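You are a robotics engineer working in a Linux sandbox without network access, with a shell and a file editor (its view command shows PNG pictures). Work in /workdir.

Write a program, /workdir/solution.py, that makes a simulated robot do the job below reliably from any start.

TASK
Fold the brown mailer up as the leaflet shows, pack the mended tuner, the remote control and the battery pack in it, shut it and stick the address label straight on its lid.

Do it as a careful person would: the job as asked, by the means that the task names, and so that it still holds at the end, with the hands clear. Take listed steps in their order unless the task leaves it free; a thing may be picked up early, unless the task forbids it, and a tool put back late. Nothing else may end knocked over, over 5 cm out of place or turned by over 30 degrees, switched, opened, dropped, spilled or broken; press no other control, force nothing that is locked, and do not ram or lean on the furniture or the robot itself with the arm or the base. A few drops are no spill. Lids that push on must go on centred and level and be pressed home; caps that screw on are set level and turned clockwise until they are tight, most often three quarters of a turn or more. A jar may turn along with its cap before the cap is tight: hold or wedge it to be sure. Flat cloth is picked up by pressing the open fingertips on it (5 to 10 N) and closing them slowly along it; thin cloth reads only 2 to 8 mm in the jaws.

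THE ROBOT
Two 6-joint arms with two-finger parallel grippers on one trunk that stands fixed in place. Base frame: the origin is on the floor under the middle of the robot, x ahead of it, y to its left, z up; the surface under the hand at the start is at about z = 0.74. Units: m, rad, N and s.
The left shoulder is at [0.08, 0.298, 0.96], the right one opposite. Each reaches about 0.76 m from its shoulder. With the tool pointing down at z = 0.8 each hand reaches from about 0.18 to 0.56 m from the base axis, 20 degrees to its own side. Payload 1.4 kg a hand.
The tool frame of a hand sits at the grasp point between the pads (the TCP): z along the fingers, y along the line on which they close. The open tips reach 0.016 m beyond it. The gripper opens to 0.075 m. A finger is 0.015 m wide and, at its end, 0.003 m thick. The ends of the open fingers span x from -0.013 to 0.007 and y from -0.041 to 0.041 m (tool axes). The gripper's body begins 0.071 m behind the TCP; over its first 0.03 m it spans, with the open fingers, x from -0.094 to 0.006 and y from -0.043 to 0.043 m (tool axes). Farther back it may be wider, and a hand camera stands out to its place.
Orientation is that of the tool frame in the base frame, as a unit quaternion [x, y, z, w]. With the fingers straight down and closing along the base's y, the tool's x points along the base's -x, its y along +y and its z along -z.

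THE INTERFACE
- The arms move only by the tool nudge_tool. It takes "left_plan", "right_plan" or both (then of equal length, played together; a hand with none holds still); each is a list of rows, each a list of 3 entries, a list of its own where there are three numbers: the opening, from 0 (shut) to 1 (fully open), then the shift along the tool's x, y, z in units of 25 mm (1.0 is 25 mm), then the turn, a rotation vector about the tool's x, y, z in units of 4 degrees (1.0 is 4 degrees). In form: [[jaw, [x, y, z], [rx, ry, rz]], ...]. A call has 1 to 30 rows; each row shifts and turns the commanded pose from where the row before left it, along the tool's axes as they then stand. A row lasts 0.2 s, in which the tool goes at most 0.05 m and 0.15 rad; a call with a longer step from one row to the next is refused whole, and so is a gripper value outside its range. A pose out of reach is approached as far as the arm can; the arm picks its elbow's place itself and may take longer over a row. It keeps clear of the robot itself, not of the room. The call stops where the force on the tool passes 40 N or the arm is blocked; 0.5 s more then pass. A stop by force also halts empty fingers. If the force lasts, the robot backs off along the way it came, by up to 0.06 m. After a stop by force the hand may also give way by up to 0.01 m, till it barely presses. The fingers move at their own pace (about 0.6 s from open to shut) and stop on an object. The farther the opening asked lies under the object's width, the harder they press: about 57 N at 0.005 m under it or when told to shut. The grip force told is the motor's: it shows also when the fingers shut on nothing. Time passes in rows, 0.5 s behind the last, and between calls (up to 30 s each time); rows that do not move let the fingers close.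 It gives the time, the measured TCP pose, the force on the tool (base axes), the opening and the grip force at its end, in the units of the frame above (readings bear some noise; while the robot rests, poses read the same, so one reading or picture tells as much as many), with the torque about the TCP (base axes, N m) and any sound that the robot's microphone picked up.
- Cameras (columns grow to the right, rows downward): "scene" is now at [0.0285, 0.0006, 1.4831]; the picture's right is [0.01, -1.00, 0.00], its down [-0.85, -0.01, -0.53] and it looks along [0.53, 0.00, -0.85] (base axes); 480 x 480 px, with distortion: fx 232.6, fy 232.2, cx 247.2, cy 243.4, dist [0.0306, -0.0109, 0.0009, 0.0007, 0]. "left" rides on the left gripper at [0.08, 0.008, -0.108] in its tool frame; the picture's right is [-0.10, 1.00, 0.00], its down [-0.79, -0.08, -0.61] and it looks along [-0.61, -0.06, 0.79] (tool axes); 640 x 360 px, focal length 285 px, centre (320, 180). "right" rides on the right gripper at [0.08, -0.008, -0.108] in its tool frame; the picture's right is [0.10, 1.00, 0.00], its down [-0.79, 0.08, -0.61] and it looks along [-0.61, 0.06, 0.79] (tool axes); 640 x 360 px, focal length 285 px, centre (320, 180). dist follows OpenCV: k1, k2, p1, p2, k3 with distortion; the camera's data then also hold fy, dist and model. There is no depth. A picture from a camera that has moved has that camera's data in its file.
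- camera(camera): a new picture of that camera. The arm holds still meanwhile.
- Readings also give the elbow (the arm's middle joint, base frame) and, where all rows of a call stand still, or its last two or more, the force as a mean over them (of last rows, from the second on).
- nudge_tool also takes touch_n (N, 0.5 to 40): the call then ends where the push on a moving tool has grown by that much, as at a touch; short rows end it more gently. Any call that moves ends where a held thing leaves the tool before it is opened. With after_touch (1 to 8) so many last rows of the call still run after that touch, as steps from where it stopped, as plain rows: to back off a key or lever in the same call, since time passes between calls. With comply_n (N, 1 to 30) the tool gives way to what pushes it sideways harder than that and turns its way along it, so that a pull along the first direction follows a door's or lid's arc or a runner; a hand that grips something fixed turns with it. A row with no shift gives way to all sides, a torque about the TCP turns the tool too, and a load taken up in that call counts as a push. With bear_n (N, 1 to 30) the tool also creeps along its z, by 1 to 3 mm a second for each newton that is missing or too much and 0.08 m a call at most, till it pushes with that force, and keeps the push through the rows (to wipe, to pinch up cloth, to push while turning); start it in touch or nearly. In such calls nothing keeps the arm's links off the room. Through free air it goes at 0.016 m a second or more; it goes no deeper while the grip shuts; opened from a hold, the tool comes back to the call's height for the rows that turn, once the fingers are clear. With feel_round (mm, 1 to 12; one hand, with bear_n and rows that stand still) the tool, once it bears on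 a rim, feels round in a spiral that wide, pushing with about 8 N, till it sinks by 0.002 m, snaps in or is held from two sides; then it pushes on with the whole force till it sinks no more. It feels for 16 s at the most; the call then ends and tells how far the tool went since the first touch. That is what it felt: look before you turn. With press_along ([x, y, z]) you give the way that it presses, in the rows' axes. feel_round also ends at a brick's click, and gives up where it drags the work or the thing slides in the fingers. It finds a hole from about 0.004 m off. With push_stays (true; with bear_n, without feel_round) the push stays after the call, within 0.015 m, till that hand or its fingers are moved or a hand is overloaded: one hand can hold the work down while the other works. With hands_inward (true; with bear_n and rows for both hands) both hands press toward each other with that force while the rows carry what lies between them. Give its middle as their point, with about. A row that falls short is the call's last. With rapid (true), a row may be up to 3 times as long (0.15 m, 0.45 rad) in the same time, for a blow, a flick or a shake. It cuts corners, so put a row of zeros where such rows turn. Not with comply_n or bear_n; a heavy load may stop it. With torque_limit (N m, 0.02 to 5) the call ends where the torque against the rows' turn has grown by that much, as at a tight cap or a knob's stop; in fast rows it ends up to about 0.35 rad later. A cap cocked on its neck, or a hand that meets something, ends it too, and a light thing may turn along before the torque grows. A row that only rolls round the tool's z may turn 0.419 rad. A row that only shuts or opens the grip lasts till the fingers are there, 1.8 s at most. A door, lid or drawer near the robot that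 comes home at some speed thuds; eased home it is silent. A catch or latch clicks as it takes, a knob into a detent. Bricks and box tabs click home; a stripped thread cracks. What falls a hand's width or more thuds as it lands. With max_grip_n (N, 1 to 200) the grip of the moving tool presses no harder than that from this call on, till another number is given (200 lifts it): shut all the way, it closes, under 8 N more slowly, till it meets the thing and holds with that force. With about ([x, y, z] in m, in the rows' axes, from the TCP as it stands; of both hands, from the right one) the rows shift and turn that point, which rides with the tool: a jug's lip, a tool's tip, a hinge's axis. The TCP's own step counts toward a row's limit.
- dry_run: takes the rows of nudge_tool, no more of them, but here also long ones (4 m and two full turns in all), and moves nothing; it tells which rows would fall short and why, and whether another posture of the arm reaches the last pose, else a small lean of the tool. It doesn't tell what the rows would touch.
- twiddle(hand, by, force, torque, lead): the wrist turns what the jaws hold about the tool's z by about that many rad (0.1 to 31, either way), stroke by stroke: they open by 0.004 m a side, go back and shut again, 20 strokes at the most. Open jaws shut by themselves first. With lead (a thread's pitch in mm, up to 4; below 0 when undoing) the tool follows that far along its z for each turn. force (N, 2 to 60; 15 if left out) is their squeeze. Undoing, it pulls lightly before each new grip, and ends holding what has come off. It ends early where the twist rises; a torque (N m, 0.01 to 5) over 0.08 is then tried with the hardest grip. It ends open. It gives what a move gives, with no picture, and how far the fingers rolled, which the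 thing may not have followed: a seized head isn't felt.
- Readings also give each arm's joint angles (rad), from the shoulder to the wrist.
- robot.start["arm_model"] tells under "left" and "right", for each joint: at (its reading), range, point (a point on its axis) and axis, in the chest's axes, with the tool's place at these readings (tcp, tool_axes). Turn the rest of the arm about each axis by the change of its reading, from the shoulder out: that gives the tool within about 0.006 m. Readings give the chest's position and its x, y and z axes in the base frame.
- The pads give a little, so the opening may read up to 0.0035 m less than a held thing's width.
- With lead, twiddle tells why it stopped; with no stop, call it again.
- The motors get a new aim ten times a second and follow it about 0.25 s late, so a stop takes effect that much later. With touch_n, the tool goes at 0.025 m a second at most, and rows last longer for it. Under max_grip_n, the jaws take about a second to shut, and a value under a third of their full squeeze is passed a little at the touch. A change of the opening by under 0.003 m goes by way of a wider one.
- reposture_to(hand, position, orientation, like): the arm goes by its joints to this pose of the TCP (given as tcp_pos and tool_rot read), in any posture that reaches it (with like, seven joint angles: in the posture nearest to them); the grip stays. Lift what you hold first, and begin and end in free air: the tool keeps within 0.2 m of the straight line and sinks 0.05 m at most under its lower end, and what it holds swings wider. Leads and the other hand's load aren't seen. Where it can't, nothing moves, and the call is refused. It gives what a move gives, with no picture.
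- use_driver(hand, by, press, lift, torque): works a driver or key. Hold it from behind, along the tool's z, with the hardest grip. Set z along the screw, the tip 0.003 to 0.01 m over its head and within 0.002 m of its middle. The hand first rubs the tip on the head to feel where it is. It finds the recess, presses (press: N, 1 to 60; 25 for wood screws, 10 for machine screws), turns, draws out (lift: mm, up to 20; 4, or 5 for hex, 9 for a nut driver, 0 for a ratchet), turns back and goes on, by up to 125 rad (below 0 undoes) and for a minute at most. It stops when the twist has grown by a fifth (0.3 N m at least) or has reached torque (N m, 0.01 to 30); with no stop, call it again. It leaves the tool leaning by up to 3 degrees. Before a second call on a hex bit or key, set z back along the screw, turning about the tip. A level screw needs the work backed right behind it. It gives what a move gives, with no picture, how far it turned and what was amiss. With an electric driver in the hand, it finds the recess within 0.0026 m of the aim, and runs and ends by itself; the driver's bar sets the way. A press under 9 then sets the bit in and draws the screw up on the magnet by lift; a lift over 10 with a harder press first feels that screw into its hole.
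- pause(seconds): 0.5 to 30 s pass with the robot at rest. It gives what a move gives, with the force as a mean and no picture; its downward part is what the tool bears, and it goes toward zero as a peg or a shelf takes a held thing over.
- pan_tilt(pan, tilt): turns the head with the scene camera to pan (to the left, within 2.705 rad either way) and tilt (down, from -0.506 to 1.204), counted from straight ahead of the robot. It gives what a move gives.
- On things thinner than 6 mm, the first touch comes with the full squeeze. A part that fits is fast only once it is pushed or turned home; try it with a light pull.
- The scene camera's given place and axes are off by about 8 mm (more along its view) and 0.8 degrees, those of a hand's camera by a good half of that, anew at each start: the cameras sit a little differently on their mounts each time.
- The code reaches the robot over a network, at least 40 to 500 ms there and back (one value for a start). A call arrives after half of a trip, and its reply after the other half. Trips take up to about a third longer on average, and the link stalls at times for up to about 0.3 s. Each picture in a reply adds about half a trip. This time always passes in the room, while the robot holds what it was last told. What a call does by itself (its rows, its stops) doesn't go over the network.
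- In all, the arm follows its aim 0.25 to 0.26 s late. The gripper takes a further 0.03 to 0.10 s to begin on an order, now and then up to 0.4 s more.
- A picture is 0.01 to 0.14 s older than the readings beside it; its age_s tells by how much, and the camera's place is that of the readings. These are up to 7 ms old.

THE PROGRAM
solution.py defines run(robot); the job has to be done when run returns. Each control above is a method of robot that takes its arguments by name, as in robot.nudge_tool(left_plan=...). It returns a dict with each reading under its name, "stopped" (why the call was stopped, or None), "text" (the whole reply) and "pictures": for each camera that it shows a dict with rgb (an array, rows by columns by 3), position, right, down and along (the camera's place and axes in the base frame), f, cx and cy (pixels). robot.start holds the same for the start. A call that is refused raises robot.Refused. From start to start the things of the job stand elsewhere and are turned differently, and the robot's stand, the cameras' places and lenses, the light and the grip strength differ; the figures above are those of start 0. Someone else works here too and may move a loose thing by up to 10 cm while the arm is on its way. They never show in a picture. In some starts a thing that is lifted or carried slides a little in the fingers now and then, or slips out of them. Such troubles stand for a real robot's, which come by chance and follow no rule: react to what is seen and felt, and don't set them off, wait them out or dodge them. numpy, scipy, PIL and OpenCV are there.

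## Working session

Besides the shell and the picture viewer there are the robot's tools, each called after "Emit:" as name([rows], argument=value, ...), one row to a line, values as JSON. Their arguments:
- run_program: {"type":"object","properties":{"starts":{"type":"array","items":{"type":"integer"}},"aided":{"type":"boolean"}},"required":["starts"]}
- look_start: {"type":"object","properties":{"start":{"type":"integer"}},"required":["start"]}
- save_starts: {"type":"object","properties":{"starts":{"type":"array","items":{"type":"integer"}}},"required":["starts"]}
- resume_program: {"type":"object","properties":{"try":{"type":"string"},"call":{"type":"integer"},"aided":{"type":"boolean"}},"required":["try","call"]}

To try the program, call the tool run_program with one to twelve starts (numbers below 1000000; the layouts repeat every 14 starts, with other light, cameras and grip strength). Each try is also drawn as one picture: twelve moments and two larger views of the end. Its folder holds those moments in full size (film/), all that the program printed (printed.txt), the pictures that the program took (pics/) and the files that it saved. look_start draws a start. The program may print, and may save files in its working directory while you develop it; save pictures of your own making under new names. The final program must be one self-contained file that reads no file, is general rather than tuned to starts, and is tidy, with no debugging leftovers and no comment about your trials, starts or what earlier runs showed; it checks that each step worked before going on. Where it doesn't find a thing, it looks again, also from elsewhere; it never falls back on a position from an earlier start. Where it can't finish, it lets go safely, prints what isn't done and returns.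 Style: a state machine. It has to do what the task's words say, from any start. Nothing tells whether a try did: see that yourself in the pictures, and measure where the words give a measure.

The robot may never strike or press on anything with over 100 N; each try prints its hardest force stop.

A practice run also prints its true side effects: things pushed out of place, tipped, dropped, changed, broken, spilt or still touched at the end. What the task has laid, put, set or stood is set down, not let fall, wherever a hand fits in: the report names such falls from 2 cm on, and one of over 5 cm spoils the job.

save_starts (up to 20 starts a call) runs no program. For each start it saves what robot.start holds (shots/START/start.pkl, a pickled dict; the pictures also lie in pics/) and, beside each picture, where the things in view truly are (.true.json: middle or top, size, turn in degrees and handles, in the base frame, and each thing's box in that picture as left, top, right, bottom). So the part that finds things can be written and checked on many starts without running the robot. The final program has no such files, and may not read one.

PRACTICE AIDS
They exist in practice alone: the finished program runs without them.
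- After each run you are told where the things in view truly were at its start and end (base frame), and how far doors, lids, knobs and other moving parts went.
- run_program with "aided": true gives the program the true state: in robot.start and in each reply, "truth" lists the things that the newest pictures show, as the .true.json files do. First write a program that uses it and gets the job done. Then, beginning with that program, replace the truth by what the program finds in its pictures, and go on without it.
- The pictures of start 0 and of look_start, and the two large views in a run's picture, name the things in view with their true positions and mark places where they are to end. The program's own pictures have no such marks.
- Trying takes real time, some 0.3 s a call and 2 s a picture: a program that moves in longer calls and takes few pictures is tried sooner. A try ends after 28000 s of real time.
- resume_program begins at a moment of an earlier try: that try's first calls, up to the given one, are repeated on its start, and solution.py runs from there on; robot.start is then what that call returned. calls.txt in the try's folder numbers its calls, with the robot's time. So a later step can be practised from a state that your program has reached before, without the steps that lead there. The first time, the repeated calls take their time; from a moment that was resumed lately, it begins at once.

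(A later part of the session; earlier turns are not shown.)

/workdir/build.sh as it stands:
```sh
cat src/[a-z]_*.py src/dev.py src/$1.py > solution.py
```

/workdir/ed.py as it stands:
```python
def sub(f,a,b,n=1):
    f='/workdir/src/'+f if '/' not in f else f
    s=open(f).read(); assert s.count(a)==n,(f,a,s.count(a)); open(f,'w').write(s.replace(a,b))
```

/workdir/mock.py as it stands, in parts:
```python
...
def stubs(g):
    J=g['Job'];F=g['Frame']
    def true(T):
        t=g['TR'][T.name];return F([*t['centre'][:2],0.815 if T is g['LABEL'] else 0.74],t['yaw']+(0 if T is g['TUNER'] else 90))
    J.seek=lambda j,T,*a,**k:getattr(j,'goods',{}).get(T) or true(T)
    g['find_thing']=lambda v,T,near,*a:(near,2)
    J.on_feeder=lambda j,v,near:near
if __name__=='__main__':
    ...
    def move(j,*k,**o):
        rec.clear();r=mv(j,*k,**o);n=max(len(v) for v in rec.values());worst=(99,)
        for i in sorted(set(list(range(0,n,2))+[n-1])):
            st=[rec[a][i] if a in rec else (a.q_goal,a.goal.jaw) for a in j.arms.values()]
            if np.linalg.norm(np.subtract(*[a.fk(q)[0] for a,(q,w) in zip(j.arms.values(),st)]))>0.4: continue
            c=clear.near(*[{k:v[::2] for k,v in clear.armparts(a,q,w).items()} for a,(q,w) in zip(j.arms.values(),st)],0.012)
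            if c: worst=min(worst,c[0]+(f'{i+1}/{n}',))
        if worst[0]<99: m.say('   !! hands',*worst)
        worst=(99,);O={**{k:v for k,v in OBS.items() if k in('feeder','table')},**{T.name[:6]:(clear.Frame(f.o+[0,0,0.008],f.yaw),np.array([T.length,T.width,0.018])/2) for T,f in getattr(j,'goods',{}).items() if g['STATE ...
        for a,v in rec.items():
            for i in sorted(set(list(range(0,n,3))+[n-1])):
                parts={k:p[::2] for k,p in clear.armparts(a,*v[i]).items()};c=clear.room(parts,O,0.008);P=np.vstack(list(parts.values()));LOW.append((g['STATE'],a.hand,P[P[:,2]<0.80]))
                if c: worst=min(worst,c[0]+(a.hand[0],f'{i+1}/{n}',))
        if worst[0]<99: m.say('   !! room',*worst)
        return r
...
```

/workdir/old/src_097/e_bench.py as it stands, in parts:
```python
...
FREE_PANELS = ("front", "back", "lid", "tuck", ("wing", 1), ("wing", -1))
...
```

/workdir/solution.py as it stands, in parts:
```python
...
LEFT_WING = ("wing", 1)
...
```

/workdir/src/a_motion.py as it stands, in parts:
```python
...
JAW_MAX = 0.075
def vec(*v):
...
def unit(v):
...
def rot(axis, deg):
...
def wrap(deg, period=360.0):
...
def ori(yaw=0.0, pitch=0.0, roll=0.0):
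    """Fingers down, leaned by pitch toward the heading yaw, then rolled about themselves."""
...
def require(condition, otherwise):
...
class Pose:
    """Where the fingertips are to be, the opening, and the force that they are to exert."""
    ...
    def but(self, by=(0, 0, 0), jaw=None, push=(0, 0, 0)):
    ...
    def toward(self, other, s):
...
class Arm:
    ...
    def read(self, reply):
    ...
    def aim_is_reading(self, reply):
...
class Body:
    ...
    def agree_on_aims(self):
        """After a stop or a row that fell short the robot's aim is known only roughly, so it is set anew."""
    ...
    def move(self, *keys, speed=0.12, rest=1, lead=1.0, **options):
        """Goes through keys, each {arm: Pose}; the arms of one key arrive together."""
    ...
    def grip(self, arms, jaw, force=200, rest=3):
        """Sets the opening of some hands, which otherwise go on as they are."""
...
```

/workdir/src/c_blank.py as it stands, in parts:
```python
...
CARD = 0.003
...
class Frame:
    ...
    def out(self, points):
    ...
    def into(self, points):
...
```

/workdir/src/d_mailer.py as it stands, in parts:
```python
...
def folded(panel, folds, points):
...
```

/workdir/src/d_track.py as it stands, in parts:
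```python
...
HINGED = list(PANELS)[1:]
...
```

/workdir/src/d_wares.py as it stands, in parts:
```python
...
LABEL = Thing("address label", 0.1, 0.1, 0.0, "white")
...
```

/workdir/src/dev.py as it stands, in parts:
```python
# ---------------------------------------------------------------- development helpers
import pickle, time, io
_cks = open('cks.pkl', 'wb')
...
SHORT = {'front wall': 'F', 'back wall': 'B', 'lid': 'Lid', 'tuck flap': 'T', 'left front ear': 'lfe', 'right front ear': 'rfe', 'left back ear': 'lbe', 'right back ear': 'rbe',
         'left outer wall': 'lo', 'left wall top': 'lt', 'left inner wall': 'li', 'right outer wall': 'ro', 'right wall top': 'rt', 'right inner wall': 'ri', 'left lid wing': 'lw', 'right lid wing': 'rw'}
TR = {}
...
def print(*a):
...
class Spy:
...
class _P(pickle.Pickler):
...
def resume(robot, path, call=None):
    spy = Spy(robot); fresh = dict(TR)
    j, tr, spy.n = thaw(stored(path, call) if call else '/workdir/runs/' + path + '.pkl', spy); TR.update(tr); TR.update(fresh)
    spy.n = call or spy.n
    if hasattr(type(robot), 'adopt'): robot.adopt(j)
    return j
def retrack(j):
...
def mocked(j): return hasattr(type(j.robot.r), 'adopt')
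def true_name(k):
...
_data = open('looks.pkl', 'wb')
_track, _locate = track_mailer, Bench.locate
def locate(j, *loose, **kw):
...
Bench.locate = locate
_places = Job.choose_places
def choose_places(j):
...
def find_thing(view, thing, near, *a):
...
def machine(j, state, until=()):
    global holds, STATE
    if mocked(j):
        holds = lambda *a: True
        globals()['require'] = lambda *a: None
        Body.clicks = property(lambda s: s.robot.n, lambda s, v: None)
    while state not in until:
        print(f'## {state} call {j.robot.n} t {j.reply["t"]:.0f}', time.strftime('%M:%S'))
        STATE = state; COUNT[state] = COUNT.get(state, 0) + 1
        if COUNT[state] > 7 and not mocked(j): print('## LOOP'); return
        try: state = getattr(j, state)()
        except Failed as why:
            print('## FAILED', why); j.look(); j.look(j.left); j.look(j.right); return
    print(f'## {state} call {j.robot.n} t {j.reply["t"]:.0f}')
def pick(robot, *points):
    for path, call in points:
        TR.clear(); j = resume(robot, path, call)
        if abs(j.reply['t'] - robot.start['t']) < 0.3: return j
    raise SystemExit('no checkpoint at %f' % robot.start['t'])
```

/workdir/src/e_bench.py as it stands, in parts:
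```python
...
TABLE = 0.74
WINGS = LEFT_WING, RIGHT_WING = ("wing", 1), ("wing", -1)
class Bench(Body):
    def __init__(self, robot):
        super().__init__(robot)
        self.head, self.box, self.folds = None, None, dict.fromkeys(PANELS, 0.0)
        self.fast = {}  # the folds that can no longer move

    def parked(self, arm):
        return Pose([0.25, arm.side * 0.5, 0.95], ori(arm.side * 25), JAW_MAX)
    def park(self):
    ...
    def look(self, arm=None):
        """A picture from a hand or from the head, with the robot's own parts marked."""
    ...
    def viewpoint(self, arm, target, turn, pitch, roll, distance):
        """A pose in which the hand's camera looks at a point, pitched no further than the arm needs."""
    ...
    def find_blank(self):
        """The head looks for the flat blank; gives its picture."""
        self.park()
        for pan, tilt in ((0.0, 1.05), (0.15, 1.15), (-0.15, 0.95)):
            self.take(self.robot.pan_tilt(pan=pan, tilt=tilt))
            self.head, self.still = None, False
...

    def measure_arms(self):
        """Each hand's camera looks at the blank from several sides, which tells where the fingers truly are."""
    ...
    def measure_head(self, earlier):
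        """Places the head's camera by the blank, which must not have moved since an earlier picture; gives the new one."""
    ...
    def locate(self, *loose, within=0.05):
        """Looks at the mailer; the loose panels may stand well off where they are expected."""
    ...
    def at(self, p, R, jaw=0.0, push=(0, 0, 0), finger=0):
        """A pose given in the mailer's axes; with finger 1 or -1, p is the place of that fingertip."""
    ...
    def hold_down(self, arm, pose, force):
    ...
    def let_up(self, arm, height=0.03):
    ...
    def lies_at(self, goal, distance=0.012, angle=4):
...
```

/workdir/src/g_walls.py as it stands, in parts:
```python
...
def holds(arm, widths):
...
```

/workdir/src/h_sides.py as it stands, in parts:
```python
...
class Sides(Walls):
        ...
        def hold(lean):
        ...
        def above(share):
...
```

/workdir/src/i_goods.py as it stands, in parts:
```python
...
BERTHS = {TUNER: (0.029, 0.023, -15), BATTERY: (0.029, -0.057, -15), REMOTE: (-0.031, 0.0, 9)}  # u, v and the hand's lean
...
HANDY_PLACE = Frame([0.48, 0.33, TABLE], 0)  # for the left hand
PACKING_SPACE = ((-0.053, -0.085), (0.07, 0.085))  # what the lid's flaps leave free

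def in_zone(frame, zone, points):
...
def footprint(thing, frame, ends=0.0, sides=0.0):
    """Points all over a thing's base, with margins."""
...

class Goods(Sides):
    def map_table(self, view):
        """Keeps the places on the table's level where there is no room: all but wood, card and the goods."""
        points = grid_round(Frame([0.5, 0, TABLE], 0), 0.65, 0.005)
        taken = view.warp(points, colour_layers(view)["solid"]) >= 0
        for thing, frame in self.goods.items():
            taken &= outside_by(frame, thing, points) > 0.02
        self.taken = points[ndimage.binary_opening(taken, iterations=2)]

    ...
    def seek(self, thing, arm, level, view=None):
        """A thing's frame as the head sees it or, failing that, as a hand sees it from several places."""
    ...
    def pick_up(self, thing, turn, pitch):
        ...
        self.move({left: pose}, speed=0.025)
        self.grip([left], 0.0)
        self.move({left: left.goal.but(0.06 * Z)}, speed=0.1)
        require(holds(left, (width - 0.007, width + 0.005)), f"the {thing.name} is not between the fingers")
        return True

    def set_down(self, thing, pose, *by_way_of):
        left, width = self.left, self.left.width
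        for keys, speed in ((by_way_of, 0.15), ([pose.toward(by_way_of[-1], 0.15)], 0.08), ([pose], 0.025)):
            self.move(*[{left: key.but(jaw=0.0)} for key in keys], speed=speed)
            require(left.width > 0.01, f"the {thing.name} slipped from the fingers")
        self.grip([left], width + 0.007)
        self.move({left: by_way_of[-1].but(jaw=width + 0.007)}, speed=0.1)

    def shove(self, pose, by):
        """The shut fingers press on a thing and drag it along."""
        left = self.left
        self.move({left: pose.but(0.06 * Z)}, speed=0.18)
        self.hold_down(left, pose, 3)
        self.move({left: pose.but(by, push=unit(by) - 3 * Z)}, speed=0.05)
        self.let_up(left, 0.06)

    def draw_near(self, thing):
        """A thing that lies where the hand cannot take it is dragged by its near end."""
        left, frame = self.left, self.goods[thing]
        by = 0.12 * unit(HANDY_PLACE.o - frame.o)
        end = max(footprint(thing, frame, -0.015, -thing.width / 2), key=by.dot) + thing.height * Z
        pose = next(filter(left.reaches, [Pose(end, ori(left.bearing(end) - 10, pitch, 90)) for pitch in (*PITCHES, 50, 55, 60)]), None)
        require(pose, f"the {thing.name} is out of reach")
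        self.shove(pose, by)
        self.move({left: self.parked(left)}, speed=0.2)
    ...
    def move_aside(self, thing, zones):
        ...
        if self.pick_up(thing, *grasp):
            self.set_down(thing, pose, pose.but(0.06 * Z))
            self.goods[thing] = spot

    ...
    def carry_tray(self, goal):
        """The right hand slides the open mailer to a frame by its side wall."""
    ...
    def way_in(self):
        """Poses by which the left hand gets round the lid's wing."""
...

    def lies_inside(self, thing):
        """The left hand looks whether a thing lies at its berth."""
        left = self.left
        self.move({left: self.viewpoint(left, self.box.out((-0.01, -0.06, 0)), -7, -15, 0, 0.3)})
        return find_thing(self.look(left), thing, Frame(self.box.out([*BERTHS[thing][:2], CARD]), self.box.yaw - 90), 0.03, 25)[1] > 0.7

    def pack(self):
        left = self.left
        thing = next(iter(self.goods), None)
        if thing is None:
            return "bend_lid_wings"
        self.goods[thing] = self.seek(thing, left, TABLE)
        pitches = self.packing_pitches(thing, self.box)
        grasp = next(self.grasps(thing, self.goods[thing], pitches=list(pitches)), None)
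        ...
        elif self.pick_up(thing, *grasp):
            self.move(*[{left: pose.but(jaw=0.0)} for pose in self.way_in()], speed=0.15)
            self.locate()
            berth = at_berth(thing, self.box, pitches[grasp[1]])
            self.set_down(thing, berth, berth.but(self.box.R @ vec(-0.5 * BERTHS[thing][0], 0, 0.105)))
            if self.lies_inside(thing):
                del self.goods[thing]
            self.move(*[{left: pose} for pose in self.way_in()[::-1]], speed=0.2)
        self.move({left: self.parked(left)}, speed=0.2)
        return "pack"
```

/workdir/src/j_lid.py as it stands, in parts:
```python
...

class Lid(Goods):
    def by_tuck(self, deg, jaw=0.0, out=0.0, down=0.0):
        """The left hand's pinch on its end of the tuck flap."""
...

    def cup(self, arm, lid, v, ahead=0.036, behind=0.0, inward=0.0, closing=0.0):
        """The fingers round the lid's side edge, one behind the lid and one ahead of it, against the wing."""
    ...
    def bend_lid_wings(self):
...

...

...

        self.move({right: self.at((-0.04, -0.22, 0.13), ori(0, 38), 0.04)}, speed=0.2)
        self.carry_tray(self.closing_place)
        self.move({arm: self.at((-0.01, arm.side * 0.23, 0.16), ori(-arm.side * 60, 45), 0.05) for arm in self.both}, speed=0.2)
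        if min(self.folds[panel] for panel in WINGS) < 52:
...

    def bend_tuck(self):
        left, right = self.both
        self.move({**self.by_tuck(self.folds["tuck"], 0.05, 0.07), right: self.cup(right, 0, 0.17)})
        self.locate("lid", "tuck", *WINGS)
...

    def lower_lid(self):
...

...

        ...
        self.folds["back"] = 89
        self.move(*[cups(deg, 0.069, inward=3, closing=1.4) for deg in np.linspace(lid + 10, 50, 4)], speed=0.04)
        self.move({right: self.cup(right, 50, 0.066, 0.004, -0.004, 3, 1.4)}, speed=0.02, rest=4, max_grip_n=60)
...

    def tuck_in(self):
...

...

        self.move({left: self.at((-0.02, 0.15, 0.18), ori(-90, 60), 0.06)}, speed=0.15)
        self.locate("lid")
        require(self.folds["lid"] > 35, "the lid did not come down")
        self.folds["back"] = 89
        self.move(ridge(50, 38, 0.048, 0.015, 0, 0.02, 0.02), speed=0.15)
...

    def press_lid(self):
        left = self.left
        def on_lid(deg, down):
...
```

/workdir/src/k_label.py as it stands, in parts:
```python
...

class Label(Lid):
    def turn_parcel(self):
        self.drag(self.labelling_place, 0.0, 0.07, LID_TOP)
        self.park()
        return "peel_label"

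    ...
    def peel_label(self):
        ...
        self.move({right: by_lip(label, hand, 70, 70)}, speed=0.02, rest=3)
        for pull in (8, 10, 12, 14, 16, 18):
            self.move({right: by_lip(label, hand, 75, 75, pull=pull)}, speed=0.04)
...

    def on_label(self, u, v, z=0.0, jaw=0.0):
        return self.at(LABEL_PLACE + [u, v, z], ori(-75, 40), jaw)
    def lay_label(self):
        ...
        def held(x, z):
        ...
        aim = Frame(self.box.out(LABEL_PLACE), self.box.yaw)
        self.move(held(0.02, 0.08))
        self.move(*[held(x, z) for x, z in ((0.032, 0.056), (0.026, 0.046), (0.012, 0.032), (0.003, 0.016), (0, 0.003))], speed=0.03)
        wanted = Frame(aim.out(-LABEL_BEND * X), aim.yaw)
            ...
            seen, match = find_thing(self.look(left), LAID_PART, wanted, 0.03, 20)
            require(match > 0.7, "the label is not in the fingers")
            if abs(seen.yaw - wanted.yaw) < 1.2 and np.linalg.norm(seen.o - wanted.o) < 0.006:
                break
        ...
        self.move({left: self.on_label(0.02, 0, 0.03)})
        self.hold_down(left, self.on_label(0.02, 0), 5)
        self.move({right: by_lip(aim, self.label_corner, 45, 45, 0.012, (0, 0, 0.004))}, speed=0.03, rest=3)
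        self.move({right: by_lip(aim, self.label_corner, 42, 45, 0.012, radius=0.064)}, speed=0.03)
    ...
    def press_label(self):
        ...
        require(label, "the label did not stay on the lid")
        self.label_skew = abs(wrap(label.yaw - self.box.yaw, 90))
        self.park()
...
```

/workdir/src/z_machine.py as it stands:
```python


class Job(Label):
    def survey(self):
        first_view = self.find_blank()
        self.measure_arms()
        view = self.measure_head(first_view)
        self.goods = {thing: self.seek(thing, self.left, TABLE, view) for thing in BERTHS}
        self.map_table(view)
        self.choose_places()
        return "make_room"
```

```bash
cd /workdir && cat > /tmp/e1.py <<'EOF'
import sys; sys.path.insert(0,'/workdir')
from ed import sub
# ---- goods
f='src/i_goods.py'
sub(f,'''PACKING_SPACE = ((-0.053, -0.085), (0.07, 0.085))''','''PACKING_SPACE = ((-0.058, -0.088), (0.07, 0.088))''')
sub(f,'''class Goods(Sides):
''','''class Goods(Sides):
    def __init__(self, robot):
        super().__init__(robot)
        self.goods = dict.fromkeys(BERTHS)  # where each one lies that is not yet packed
        self.carried, self.trail = None, []  # what the left hand has taken, and the poses by which it has come since

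''')
sub(f,'''        self.grip([left], 0.0)
        self.move({left: left.goal.but(0.06 * Z)}, speed=0.1)
        require(holds(left, (width - 0.007, width + 0.005)), f"the {thing.name} is not between the fingers")
        return True

    def set_down(self, thing, pose, *by_way_of):
        left, width = self.left, self.left.width
        for keys, speed in ((by_way_of, 0.15), ([pose.toward(by_way_of[-1], 0.15)], 0.08), ([pose], 0.025)):
            self.move(*[{left: key.but(jaw=0.0)} for key in keys], speed=speed)
            require(left.width > 0.01, f"the {thing.name} slipped from the fingers")
        self.grip([left], width + 0.007)
        self.move({left: by_way_of[-1].but(jaw=width + 0.007)}, speed=0.1)
''','''        self.grip([left], 0.0)
        require(holds(left, (width - 0.007, width + 0.005)), f"the {thing.name} is not between the fingers")
        self.carried, self.trail = thing, [pose]
        self.carry(pose.but(0.06 * Z), speed=0.1)
        return True

    def carry(self, *poses, speed=0.15):
        self.move(*[{self.left: pose.but(jaw=0.0)} for pose in poses], speed=speed)
        self.trail += poses
        require(self.left.width > 0.01, f"the {self.carried.name} slipped from the fingers")

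    def set_down(self, pose, above):
        left = self.left
        self.carry(above)
        self.carry(pose.toward(above, 0.15), speed=0.08)
        self.move({left: pose.but(jaw=0.0)}, speed=0.025)
        self.grip([left], left.width + 0.007)
        self.carried = None
        self.move({left: above.but(jaw=left.goal.jaw)}, speed=0.1)

    def take_back(self):
        """The left hand goes back the way it came, and lays down what it may still hold."""
        first, above, *rest = self.trail
        try:
            self.carry(*rest[::-1], above, speed=0.1)
            self.set_down(first, above)
        finally:
            self.carried = None
''')
sub(f,'''    def lies_inside(self, thing):
        """The left hand looks whether a thing lies at its berth."""
        left = self.left
        self.move({left: self.viewpoint(left, self.box.out((-0.01, -0.06, 0)), -7, -15, 0, 0.3)})
        return find_thing(self.look(left), thing, Frame(self.box.out([*BERTHS[thing][:2], CARD]), self.box.yaw - 90), 0.03, 25)[1] > 0.7

    def pack(self):
        left = self.left
        thing = next(iter(self.goods), None)
        if thing is None:
            return "bend_lid_wings"
''','''    def pack(self):
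        left = self.left
        self.move({left: self.parked(left)}, speed=0.2)
        thing = next(iter(self.goods), None)
        if thing is None:
            return "bend_lid_wings"
''')
sub(f,'''            self.move(*[{left: pose.but(jaw=0.0)} for pose in self.way_in()], speed=0.15)
            self.locate()
''','''            self.carry(*self.way_in())
            self.locate()
''')
sub(f,'''            if self.lies_inside(thing):
                del self.goods[thing]
            self.move(*[{left: pose} for pose in self.way_in()[::-1]], speed=0.2)
        self.move({left: self.parked(left)}, speed=0.2)
        return "pack"
''','''            return "check_inside"
        return "pack"

    def find_inside(self, thing):
        """A thing's frame on the mailer's floor as the left hand sees it, or None."""
        left = self.left
        self.move({left: self.viewpoint(left, self.box.out((-0.01, -0.06, 0)), -7, -15, 0, 0.3)})
        frame, match = find_thing(self.look(left), thing, Frame(self.box.out(CARD * Z), self.box.yaw - 90), 0.08)
        return frame if match > 0.7 else None

    def reach_in(self):
        """What has slipped from the fingers may lie in the mailer."""
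        self.move(*[{self.left: pose} for pose in self.way_in()], speed=0.2)
        return "check_inside"

    def check_inside(self):
        """A thing that lies in the mailer is packed, once it has been dragged out of the flaps' way."""
        thing = next(iter(self.goods))
        frame = self.find_inside(thing)
        if frame:
            del self.goods[thing]
        for _ in range(2):
            if not frame or in_zone(self.box, PACKING_SPACE, footprint(thing, frame)).all():
                break
            outline, top = [self.box.into(footprint(thing, frame, inset, inset))[:, :2] for inset in (0, -0.013)]
            ways = np.clip(outline, *PACKING_SPACE) - outline
            worst = np.linalg.norm(ways, axis=1).argmax()
            u, v = np.clip(top[worst], (-0.045, -0.065), (0.04, 0.07))
            self.shove(self.at((u, v, CARD + thing.height), rot(Y, -350 * u) @ ori(-90, 20 - 150 * v)),
                       self.box.R @ vec(*ways[worst] + 0.008 * unit(ways[worst]), 0), 0.09)
            frame = self.find_inside(thing)
        self.move(*[{self.left: pose} for pose in self.way_in()[::-1]], speed=0.2)
        return "pack"
''')
sub(f,'''    def shove(self, pose, by):''','''    def shove(self, pose, by, height=0.06):''')
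sub(f,'''        self.move({left: pose.but(0.06 * Z)}, speed=0.18)
        self.hold_down(left, pose, 3)''','''        self.move({left: pose.but(height * Z)}, speed=0.18)
        self.hold_down(left, pose, 3)''')
sub(f,'''self.let_up(left, 0.06)''','''self.let_up(left, height)''')
EOF
python3 /tmp/e1.py; cat ed.py; cat ov.py; cat te.py | head -60; cat lg.sh ends.sh; grep -n "FIND" runs/095_start0/log.txt
```

```text
def sub(f,a,b,n=1):
    f='/workdir/src/'+f if '/' not in f else f
    s=open(f).read(); assert s.count(a)==n,(f,a,s.count(a)); open(f,'w').write(s.replace(a,b))
"""ov.py RUN call... : tracker overlays (green = found, red = truth)"""
from tv import *
rows=[];want=list(map(int,sys.argv[2:]))
for n,tag,b in looks(sys.argv[1]):
    if n not in want: continue
    j,views,loose,tr=load(b)
    B,f,q=track(j,[EdgeMap(v) for v in views],loose);print(n,tag,round(q,2),{k:(round(j.folds[k]),round(f[k])) for k in (*FREE_PANELS,*loose)})
    ims=[draw(v,B,f) for v in views]
    c=views[2].project(B.out((0.04,0,0.1))).astype(int)
    rows.append(np.hstack([ims[0][::-1,::-1],ims[1][::-1,::-1],cv2.resize(ims[2][c[1]-60:c[1]+60,c[0]-70:c[0]+70],None,fx=3,fy=3,interpolation=cv2.INTER_CUBIC)]))
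save(np.vstack(rows))
"""te.py RUN... : tracker against truth"""
from tv import *
cv2.setNumThreads(1)
for r in sys.argv[1:]:
    E=[];lid=None;t=time.time()
    for n,tag,j,views,loose,tr,T,tf in prepared(r):
        if lid is not None and j.folds['lid']==was: was,j.folds['lid']=j.folds['lid'],lid
        else: was=j.folds['lid']
        B,f,q=track(j,[EdgeMap(v) for v in views],loose)
        lid=f['lid'];e=np.r_[T.into(B.o)[:2]*1e3,B.yaw-T.yaw];p=np.r_[T.into(j.box.o)[:2]*1e3,j.box.yaw-T.yaw];E.append(np.r_[e,q])
        fe={k:(round(j.folds[k]),round(f[k]),round(tf[k])) for k in f if true_name(k) in tr and (k in loose and abs(f[k]-tf[k])>(3 if k in('back','front') else 7))}
        if np.abs(e*[1,1,2]).max()>4 or fe: print(' ',n,tag,'err',e.round(1),'prior',p.round(),'q',round(q,2),'tilt',tr['brown mailer']['tilt'],fe or '','lid',round(lid),tr.get('brown mailer lid',{}).get('now'))
    E=np.array(E);print(r,len(E),'median',np.median(abs(E),0).round(2),'minq',E[:,3].min().round(2),'s/look',round((time.time()-t)/len(E),2))
#!/bin/bash
# lg.sh FROM [TO] [starts...] : part of the last run's logs
n=${RUN:-$(ls -d /workdir/runs/* | tail -1 | xargs basename | cut -d_ -f1)}; a=$1; b=${2:-ZZZ}; shift; shift
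for r in $( [ $# -gt 0 ] && for s in "$@"; do echo /workdir/runs/${n}_start$s; done || ls -d /workdir/runs/${n}_*); do echo "== $(basename $r)"; sed -n "/$a/,/$b/p" $r/log.txt | cut -c1-200; done
#!/bin/bash
n=${RUN:-$(ls -d /workdir/runs/* | tail -1 | xargs basename | cut -d_ -f1)}
for r in /workdir/runs/${n}_*; do echo "== $(basename $r): $(grep '^## [a-z]' $r/log.txt | tail -1)"; tail -${1:-8} $r/log.txt | cut -c1-200; done
3:   FIND mended scene m1.27 [775. 334.] -32.5 err(-1,3,-0.5) z0.749 t0
4:   FIND batter scene m1.71 [593. 395.] 5.0 err(-2,2,4.0) z0.748 t0
5:   FIND remote scene m1.84 [374. 381.] -23.5 err(-3,-0,-0.5) z0.748 t0
21:   FIND mended scene m1.28 [775. 334.] -32.5 err(-1,3,-0.5) z0.749 t0
30:   FIND mended scene m1.26 [703. 332.] -32.5 err(-1,3,-0.5) z0.749 t0
33:   FIND mended scene m1.24 [703. 332.] -31.5 err(-1,3,0.5) z0.749 t0
36:   FIND mended left m1.65 [711. 328.] -31.5 err(7,-2,0.5) z0.749 t0
48:   FIND mended scene m1.39 [497. 163.] -18.0 err(-3,1,0.0) z0.749 t0
50:   FIND mended left m1.64 [499. 163.] -18.0 err(-1,1,0.0) z0.749 t0
63:   FIND mended left m1.44 [421. -19.] -53.5 err(-3,-1,-1.5) z0.752 t0
67:   FIND batter scene m1.72 [593. 395.] 0.0 err(-2,2,-1.0) z0.748 t0
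69:   FIND batter left m1.65 [598. 395.] 0.0 err(3,2,-1.0) z0.748 t0
82:   FIND batter left m1.13 [470. -82.] -53.8 err(-2,-6,-0.8) z0.751 t0
86:   FIND remote scene m1.84 [374. 381.] -24.0 err(-3,-0,-1.0) z0.748 t0
88:   FIND remote left m1.69 [375. 384.] -24.0 err(-2,3,-1.0) z0.748 t0
101:   FIND remote left m1.66 [392. -76.] -49.6 err(-1,-2,0.4) z0.751 t0
```

```bash
cd /workdir && cat > /tmp/e2.py <<'EOF'
import sys; sys.path.insert(0,'/workdir')
from ed import sub
f='i_goods.py'
sub(f,'self.set_down(thing, pose, pose.but(0.06 * Z))','self.set_down(pose, pose.but(0.06 * Z))')
sub(f,'self.set_down(thing, berth,','self.set_down(berth,')
f='j_lid.py'
sub(f,'''        self.move({right: self.at((-0.04, -0.22, 0.13), ori(0, 38), 0.04)}, speed=0.2)
        self.carry_tray(self.closing_place)
''','''        if self.folds[RIGHT_WING] < 35:
            self.move({right: self.at((-0.04, -0.22, 0.13), ori(0, 38), 0.04)}, speed=0.2)
            self.carry_tray(self.closing_place)
''')
sub(f,'right: self.cup(right, 0, 0.17)})','right: self.cup(right, self.folds["lid"], 0.17)})')
sub(f,'np.linspace(lid + 10, 50, 4)','np.linspace(min(lid + 10, 50), 50, 4)')
sub(f,'''        self.locate("lid")
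        require(self.folds["lid"] > 35, "the lid did not come down")
''','''        self.locate("lid", LEFT_WING)
        require(self.folds["lid"] > 35 and self.folds[LEFT_WING] > 72, "the lid's wings are not between the side walls")
''')
s=open('src/'+f).read()
s=s[:s.index('    def press_lid(self):')]+'''    def on_lid(self, deg, down=0.0, above=0.0):
        return {self.left: self.at(folded("lid", {"back": 90, "lid": deg}, (0.227, 0, -0.003)) + above * Z, ori(-90, 35), 0.06, -down * Z, 1)}

    def press_lid(self):
        self.move(self.on_lid(80, 3), self.on_lid(90, 4), self.on_lid(90, 9), speed=0.03)
        self.move(self.on_lid(90), self.on_lid(90, above=0.03), speed=0.04)
        self.move({arm: self.at((-0.04, arm.side * 0.12, 0.16), ori(-arm.side * 50, 25), JAW_MAX) for arm in self.both})
        self.folds.update(SHUT)
        self.locate("lid")
        require(self.is_shut(), "the lid does not stay shut")
        return "finish_lid"

    def is_shut(self):
        return self.folds["back"] + self.folds["lid"] > 174

    def finish_lid(self):
        self.fast |= SHUT
        return "turn_parcel"

    def return_to_lid(self):
        self.move(self.on_lid(self.folds["lid"], above=0.05), speed=0.18)
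        self.move(self.on_lid(self.folds["lid"]), speed=0.04)
        return "press_lid"

    def lift_lid(self):
        """A lid that has come down with its flap outside is lifted by the flap."""
        def under_flap(lid, v, gap):
            return {self.left: self.at(folded("tuck", {**self.folds, "lid": lid}, (0.305, v, CARD + gap)), ori(-90, 70))}

        lid = self.folds["lid"]
        self.move(under_flap(lid, 0.15, 0.012))
        self.move(under_flap(lid, 0.06, 0.012), under_flap(lid, 0.06, 0.003), under_flap(35, 0.06, 0.003), speed=0.05)
        self.move(under_flap(42, 0.16, 0.012))
        self.folds["lid"] = 44
        return "assess"
'''
s=s.replace('''
class Lid(Goods):''','''
SHUT = {"back": 88.5, "lid": 93, "tuck": 86, LEFT_WING: 90, RIGHT_WING: 90}


class Lid(Goods):''')
open('src/'+f,'w').write(s)
f='k_label.py'
sub(f,'''class Label(Lid):
''','''class Label(Lid):
    peeled_from = None  # the label's frame on the feeder, while the right hand should be holding it
    label_corner, label_is_laid, label_is_straight = 1, False, False

''')
sub(f,'''        self.park()
        return "peel_label"''','''        self.park()
        return "press_label" if self.label_is_laid else "peel_label"''')
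sub(f,'''        for pull in (8, 10''','''        self.peeled_from = label
        for pull in (8, 10''')
sub(f,'''    def on_label(self''','''    def check_feeder(self):
        """The fingers cannot feel the label, so the head looks whether it has left the feeder."""
        if find_thing(self.look(), LABEL, self.peeled_from, 0.04, 30)[1] < 1:
            return "lay_label"
        self.peeled_from = None
        return "peel_label"

    def on_label(self''')
sub(f,'''        self.move(held(0.02, 0.08))
''','''        self.move(held(0.0, 0.13), held(0.02, 0.08))
''')
sub(f,'''            require(match > 0.7, "the label is not in the fingers")
            if abs(seen''','''            require(match > 0.7 or self.visits["check_feeder"], "the label is not in the fingers")
            if match < 0.7 or abs(seen''')
sub(f,'''        self.hold_down(left, self.on_label(0.02, 0), 5)
''','''        self.peeled_from, self.label_is_laid = None, True
        self.hold_down(left, self.on_label(0.02, 0), 5)
''')
sub(f,'''self.label_skew = abs(wrap(label.yaw - self.box.yaw, 90))''','''self.label_is_straight = abs(wrap(label.yaw - self.box.yaw, 90)) < 5''')
f='e_bench.py'
sub(f,'''        self.fast = {}  # the folds that can no longer move
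''','''        self.fast = {}  # the folds that can no longer move
        self.visits, self.failures = Counter(), Counter()  # by state
''')
open('src/z_machine.py','w').write('''

# ---------------------------------------------------------------- the state machine
# Each state is a method that gives the name of the next one. A state that fails leads to release and assess,
# which go back to the state that fits what is seen.

MOST_VISITS, MOST_FAILURES, MOST_FAILURES_IN_ALL = 20, 5, 14
CARRYING_PANELS = ("front", "back", "lid", *[(name, s) for name in ("outer", "top") for s in (1, -1)])


class Job(Label):
    surveyed = False

    def step(self, state):
        self.visits[state] += 1
        try:
            require(self.visits[state] <= MOST_VISITS, "it gets no further")
            return getattr(self, state)()
        except (Failed, ValueError, self.robot.Refused) as trouble:
            print(f"{state}: {trouble}")
        self.failures[state] += 1
        if state == "give_up":
            return "done"
        return "release" if self.failures[state] < MOST_FAILURES and sum(self.failures.values()) < MOST_FAILURES_IN_ALL else "give_up"

    def survey(self):
        first_view = self.find_blank()
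        self.measure_arms()
        view = self.measure_head(first_view)
        self.goods = {thing: self.seek(thing, self.left, TABLE, view) for thing in BERTHS}
        self.map_table(view)
        self.choose_places()
        self.surveyed = True
        return "make_room"

    def release(self):
        """The hands ease off, let go of all but the label, back away and park."""
        for arm in self.both:
            arm.aim_is_reading(self.reply)
            arm.q_goal, arm.goal = arm.q.copy(), arm.now
        self.agree_on_aims()
        if self.carried:
            with suppress(Failed):
                self.take_back()
        jaws = {arm: 0.0 if self.peeled_from and arm is self.right else min(arm.width + 0.025, JAW_MAX) for arm in self.both}
        away = [arm for arm in self.both if np.linalg.norm(arm.goal.p - self.parked(arm).p) > 0.05]
        if away:
            self.move({arm: arm.goal.but(jaw=jaws[arm]) for arm in away}, rest=4, lead=0, max_grip_n=200)
            self.move(*[{arm: arm.goal.but(up * Z - 0.08 * arm.goal.R[:, 2]) for arm in away} for up in (0.005, 0.04)], speed=0.06)
            self.move({arm: self.parked(arm).but(jaw=jaws[arm]) for arm in away})
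        return "check_feeder" if self.peeled_from else "assess" if self.surveyed else "survey"

    def assess(self):
        """All cameras look how far the mailer is folded, now that its panels are free to spring back."""
        sprung = {panel: min(deg, 75 if panel in WINGS or "ear" in panel[0] else 45) for panel, deg in self.folds.items()}
        guesses = [dict(self.folds), sprung, {**sprung, "back": min(self.folds["back"], 70)}]
        with suppress(Failed):
            self.match_mailer({}, guesses)
        turn = 60 - 12 * ((self.visits["assess"] - 1) % 3)
        self.move({arm: Pose(self.box.o + (-0.04, arm.side * 0.27, 0.17), ori(-arm.side * turn, 25), JAW_MAX) for arm in self.both}, speed=0.2)
        self.match_mailer(dict.fromkeys(CARRYING_PANELS, 50), guesses)
        self.match_mailer({panel: 8 if panel in CARRYING_PANELS else 70 for panel in HINGED}, [self.folds])
        self.park()
        return self.folding_state() if self.rolling_hand else self.closing_state()

    def folding_state(self):
        arm, folds = self.rolling_hand, self.folds
        if folds["outer", arm.side] > 80 and folds["top", arm.side] + folds["inner", arm.side] > 150:
            return "finish_side" if self.clicks >= (2 if self.failures["latch_side"] < 2 else 1) else "retake_side"
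        if arm is self.right:
            return "change_sides"
        return "retake_wing" if folds["back"] + folds["lid"] > 12 else "make_room"

    def closing_state(self):
        if self.goods:
            return "reach_in" if self.lies_at(self.packing_place, 0.025, 8) else "turn_tray"
        if self.is_shut():
            return "finish_lid"
        if self.folds["lid"] < 54:
            return "bend_lid_wings"
        return "return_to_lid" if folded("tuck", self.folds, 0.329 * X)[0] > -0.075 else "lift_lid"

    def give_up(self):
        self.release()
        return "done"

    def left_undone(self):
        if self.rolling_hand:
            yield "the mailer is not folded up"
        for thing in self.goods:
            yield f"the {thing.name} is not packed"
        if "lid" not in self.fast:
            yield "the lid is not shut"
        if not self.label_is_straight:
            yield "the address label is not stuck straight on the lid"


def run(robot):
    job, state = Job(robot), "survey"
    while state != "done":
        state = job.step(state)
    undone = list(job.left_undone())
    print("Not done: " + "; ".join(undone) if undone else "The mailer is folded, packed, shut and labelled.")
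''')
f='dev.py'
s=open('src/dev.py').read()
a=s.index('_track, _locate = track_mailer');b=s.index('_places = Job.choose_places')
s=s[:a]+'''_track, _match = track_mailer, Bench.match_mailer
def match_mailer(j, reach, guesses):
    global track_mailer
    if mocked(j): return
    fr = sys._getframe(1)
    if fr.f_code.co_name == 'locate': fr = fr.f_back
    tag = f'{fr.f_code.co_name}+{fr.f_lineno - fr.f_code.co_firstlineno}'; SEEN.clear(); first = []
    loose = tuple(k for k in reach if reach[k] > 6)
    def track_mailer(views, frame, folds, reach):
        t0 = time.process_time(); B, f, q = _track(views, frame, folds, reach); t0 = time.process_time() - t0
        if not first:
            first.append(1); views = [copy.copy(v) for v in views]
            for v in views: v.rgb = cv2.imencode('.jpg', v.rgb, [cv2.IMWRITE_JPEG_QUALITY, 97])[1]; v.robot = None
            b = io.BytesIO(); _P(b).dump((j, views, loose, {k: TR[k] for k in SEEN})); pickle.dump((j.robot.n, tag, b.getvalue()), _data); _data.flush()
        s = ''
        if 'brown mailer' in SEEN:
            t = TR['brown mailer']; T = Frame([*(t['centre'][:2] + j.bias[0]), TABLE], t['yaw'] + j.bias[1])
            s = 'err(%.0f,%.0f,%.1f) ' % (*T.into(B.o)[:2] * 1e3, B.yaw - T.yaw)
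        tf = {k: TR[true_name(k)]['now'] for k in f if true_name(k) in SEEN}
        print(f'   LOOK#{j.robot.n} {tag} q{q:.2f} {t0:.1f}s mv(%.0f,%.0f,%.0f)' % (*frame.into(B.o)[:2] * 1e3, B.yaw - frame.yaw), s + ' '.join(f"{SHORT[true_name(k)[13:]]}={f[k]:.0f}" + (f'/{tf[k]:.0f}' if k in tf else '') for k in f if k in loose and k in reach or k in ('back', 'lid', 'tuck', *WINGS) and abs(f[k] - tf.get(k, folds[k])) > 4))
        return B, f, q
    _match(j, reach, guesses)
Bench.match_mailer = match_mailer
'''+s[b:]
s=s.replace('import pickle, time, io','import pickle, time, io, copy, traceback')
a=s.index("    while state not in until:");b=s.index("def pick(")
s=s[:a]+'''    while state not in (*until, 'done'):
        print(f'## {state} call {j.robot.n} t {j.reply["t"]:.0f}', time.strftime('%H:%M:%S'))
        STATE = state; state = j.step(state)
        if state in ('release', 'give_up'):
            print('## FAILED', STATE); j.look(); j.look(j.left); j.look(j.right)
        if state == 'release' and (j.failures.total() > DEV_FAILS or j.reply['t'] > DEV_TIME) or j.reply['t'] > DEV_TIME + 350 and STATE != 'give_up' and state != 'done': state = 'give_up'
    print(f'## {state} call {j.robot.n} t {j.reply["t"]:.0f}', time.strftime('%H:%M:%S'), dict(j.failures), list(j.left_undone()))
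DEV_FAILS, DEV_TIME = 3, 1100
'''+s[b:]
s=s.replace("    spy.n = call or spy.n\n","    spy.n = call or spy.n\n    for k, v in Job(spy).__dict__.items(): j.__dict__.setdefault(k, v)\n") if False else s
open('src/dev.py','w').write(s)
sub('/workdir/ov.py','(*FREE_PANELS,*loose)',"('back','lid',*loose)")
EOF
python3 /tmp/e2.py; grep -n "FREE_PANELS" *.py src/*.py; cat tv.py; bash build.sh exp60; (timeout 550 python3 mock.py 1 > /tmp/m1.txt 2>&1 &  timeout 550 python3 mock.py 3 > /tmp/m3.txt 2>&1; wait); cat /tmp/m1.txt | cut -c1-220
```

```text
solution.py:929:FREE_PANELS = ("front", "back", "lid", "tuck", ("wing", 1), ("wing", -1))
solution.py:1010:        self.folds.update({panel: folds[panel] for panel in (*FREE_PANELS, *loose)})
solution.py:2030:        print(f'   LOOK#{j.robot.n} {tag} q{q:.2f} {t0:.1f}s mv(%.0f,%.0f,%.0f)' % (*frame.into(B.o)[:2] * 1e3, B.yaw - frame.yaw), s + ' '.join(f"{SHORT[true_name(k)[13:]]}={f[k]:.0f}" + (f'/{tf[k]:.0f}' if k in tf else '') for k in f if k in loose or k in FREE_PANELS and abs(f[k] - tf.get(k, folds[k])) > 4))
from lib import *
import lib
def load(b):
    j,views,loose,tr=thaw(b)
    parts=[SLAB]+j.left.parts()+j.right.parts()
    for v in views:
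        v.rgb=cv2.imdecode(v.rgb,1); v.robot=grown(silhouette(v,parts),8 if isinstance(v,HandView) else 3)&(v.rgb[...,0]<1.5*v.rgb[...,2]+10)
    return j,views,loose,tr
def truth(j,tr):
    t=tr['brown mailer'];f=dict(j.folds)
    for k in f:
        if true_name(k) in tr: f[k]=tr[true_name(k)]['now']
    B=Frame([*t['centre'][:2],TABLE],t['yaw']+90)
    return B,f
def draw(v,B,f,col=(0,255,0),im=None):
    if im is None:
        im=np.clip(v.rgb*1.25,0,255).astype(np.uint8);im[v.robot]//=2
    S=Shape(f);p=S.points[S.seen_from(B.into(v.p),np.ones(len(S.points),bool))];uv=v.project(B.out(p));uv=uv[v.inside(uv,2)].round().astype(int)
    im[uv[:,1],uv[:,0]]=col
    if isinstance(v,HandView): im[uv[:,1]+1,uv[:,0]]=col;im[uv[:,1],uv[:,0]+1]=col;im[uv[:,1]+1,uv[:,0]+1]=col
    return im
def row(views,ims,B):
    c=views[2].project(B.out((0.04,0,0.05))).astype(int)
    return np.hstack([ims[0][::-1,::-1],ims[1][::-1,::-1],cv2.resize(ims[2][c[1]-60:c[1]+60,c[0]-90:c[0]+90],None,fx=3,fy=3,interpolation=cv2.INTER_CUBIC)])
def scene_cal(run):
    p=sorted(lib._g.glob(f'/workdir/runs/{run}/pics/*_scene.png'))[1]
    d=json.load(open(p[:-3]+'json'));d['rgb']=cv2.imread(p)[...,::-1];v=View(d)
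    B=thaw(next(looks(run))[2])[0].box
    assert read_blank(v,B)
    return v.p,v.R
def cal_views(run):
    calls=[int(l.split()[0].strip('.:')) for l in open(f'/workdir/runs/{run}/calls.txt') if 'camera' in l and l.split()[0].strip('.:').isdigit()]
    pics=sorted(lib._g.glob(f'/workdir/runs/{run}/pics/*.png'))[3:]
    j=thaw(next(looks(run))[2])[0];views=[]
    for n,p in list(zip(calls,pics))[1:13]:
        d=json.load(open(p[:-3]+'json'));d['rgb']=cv2.imread(p)[...,::-1].copy();h=p.split('_')[-1][:-4]
        v=HandView(d,thaw(stored(run,n))[0].arms[h]);v.arm=j.arms[h];v.place();views.append(v)
    return j,views

def prepared(run):
    c=f'/tmp/cal_{run}.pkl'
    if not os.path.exists(c):
        j=thaw(next(looks(run))[2])[0]
        pickle.dump(getattr(j,'head',None) or scene_cal(run),open(c,'wb'))
    head=pickle.load(open(c,'rb'))
    for n,tag,b in looks(run):
        j,views,loose,tr=load(b);views[2].p,views[2].R=head;B,f=truth(j,tr);B=Frame(B.o+[*j.bias[0],0],B.yaw)
        yield n,tag,j,views,loose,tr,B,f
def track(j,M,loose):
    loose={'back':6,**{k:{'back':12,'front':12,'lid':18}.get(k,32) for k in loose}} if not isinstance(loose,dict) else loose
    B,f=search_mailer(M,j.box,j.folds,loose)
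    return fit_mailer(M,B,f)
Traceback (most recent call last):
  File "/workdir/mock.py", line 108, in <module>
    g['run'](m)
    ~~~~~~~~^^^
  File "/workdir/solution.py", line 2308, in run
    machine(Job(Spy(robot)),'survey',('done',))
    ~~~~~~~^^^^^^^^^^^^^^^^^^^^^^^^^^^^^^^^^^^^
  File "/workdir/solution.py", line 2296, in machine
    STATE = state; state = j.step(state)
                           ~~~~~~^^^^^^^
  File "/workdir/solution.py", line 2069, in step
    return getattr(self, state)()
           ~~~~~~~~~~~~~~~~~~~~^^
  File "/workdir/solution.py", line 2078, in survey
    first_view = self.find_blank()
  File "/workdir/mock.py", line 79, in <lambda>
    g['Job'].measure_arms=measure; g['Job'].find_blank=lambda j:j.park(); g['Job'].measure_head=lambda j,v:parked_view(g,j,int(sys.argv[1])); g['Job'].settle=lambda j:0; stubs(g)
                                                                ~~~~~~^^
  File "/workdir/solution.py", line 953, in park
    self.move({arm: self.parked(arm) for arm in self.both}, speed=0.2)
    ~~~~~~~~~^^^^^^^^^^^^^^^^^^^^^^^^^^^^^^^^^^^^^^^^^^^^^^^^^^^^^^^^^
  File "/workdir/solution.py", line 2237, in move
    try: _move(self, *keys, **kw)
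         ~~~~~^^^^^^^^^^^^^^^^^^^
  File "/workdir/mock.py", line 99, in move
    worst=(99,);O={**{k:v for k,v in OBS.items() if k in('feeder','table')},**{T.name[:6]:(clear.Frame(f.o+[0,0,0.008],f.yaw),np.array([T.length,T.width,0.018])/2) for T,f in getattr(j,'goods',{}).items() if g['STATE'] n
                                                                                                       ^^^
AttributeError: 'NoneType' object has no attribute 'o'
```

```bash
cd /workdir && python3 - <<'EOF'
from ed import sub
sub('/workdir/mock.py',"if g['STATE'] not in('pack','make_room')","if f and g['STATE'] not in('pack','make_room','check_inside')")
sub('/workdir/mock.py',"J.on_feeder=lambda","J.find_inside=lambda j,T:F(j.box.out([*g['BERTHS'][T][:2],0.003]),j.box.yaw-90)\n    J.on_feeder=lambda")
EOF
time (timeout 550 python3 mock.py 1 > /tmp/m1.txt 2>&1 &  timeout 550 python3 mock.py 3 > /tmp/m3.txt 2>&1; wait); cat /tmp/m1.txt | cut -c1-200; grep -E "PLAN|time|Error" /tmp/m3.txt
```

```text
time 788 calls 328
PLAN [0.36 0.03] []
PLAN remote control [0.44 0.33] -10 (0, 20) -> [0.5  0.34] 5 0s
PLAN mended tuner [0.29 0.26] -13 (0, 10) -> [0.35 0.34] 8 0s
PLAN battery pack [0.66 0.24] -71 (270, 40) -> [0.62 0.37] 27 1s
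#38 drag+15 <- room 1 cam feeder r 4/8
#39 drag+16 <- room 1 cam feeder r 1/7
#73 set_back_wall+21 <- room -2 cam feeder r 19/21
#74 set_back_wall+22 <- miss left 12 [   6   31  102   53   39 -112]; room -2 cam feeder r 1/15
#75 set_back_wall+23 <- miss left 7 [  1  49  71  73  30 -96]
#90 fold_ear+7 <- room -3 plate feeder r 16/17
#240 bend_lid_wings+15 <- miss left 6 [  4  48  52  82  44 -85]
#241 bend_lid_wings+17 <- miss left 4 [  9  50  57  74  44 -81]
#250 bend_tuck+2 <- miss left 4 [  5  48  41  82  30 -77]
#251 bend_tuck+6 <- miss left 2 [ 12  47  50  66  31 -67]
#253 bend_tuck+10 <- miss left 3 [ 19  30 145 -82  49 -91]
#268 tuck_in+20 <- miss right 3 [ 14  43 145 -82  29 -82]
#269 tuck_in+21 <- miss right 3 [ 14  44 145 -82  29 -82]
#270 tuck_in+22 <- miss right 3 [ -1  43 147 -76  15 -91]
#274 press_lid+3 <- room 1 cam feeder r 4/19
#275 drag+12 <- hands 7 plate plate 3/3
#276 drag+14 <- hands 7 plate plate 1/3
#277 drag+15 <- hands 7 plate plate 1/8
#278 drag+16 <- hands 7 plate plate 1/12
#285 peel_label+8 <- room -2 f+ feeder r 7/13
#295 lay_label+10 <- hands 5 f- plate 15/15
#296 lay_label+11 <- hands 1 f- plate 5/19
time 59 calls 20
PLAN [0.349 0.12 ] []
PLAN remote control [0.37 0.26] 0 (0, 45) -> [0.7  0.55] 21 1s
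PLAN fails mended tuner [0.548 0.152 0.74 ] 28.0
PLAN fails mended tuner [0.548 0.152 0.74 ] 28.0
PLAN fails mended tuner [0.548 0.152 0.74 ] 28.0
PLAN fails mended tuner [0.548 0.152 0.74 ] 28.0
real	0m26.039s
user	0m31.244s
sys	0m0.442s
```

```bash
cd /workdir && cat > src/exp67.py <<'EOF'
def run(robot):
    global DEV_FAILS; DEV_FAILS=1
    machine(Job(Spy(robot)),'survey',('bend_wing',))
EOF
bash build.sh exp67; ls runs | grep -E "^09[01]"
```

```text
090_start14
090_start15
090_start17
090_start21
090_start22
090_start27
091_start0
091_start10
091_start12
091_start5
091_start6
091_start9
```

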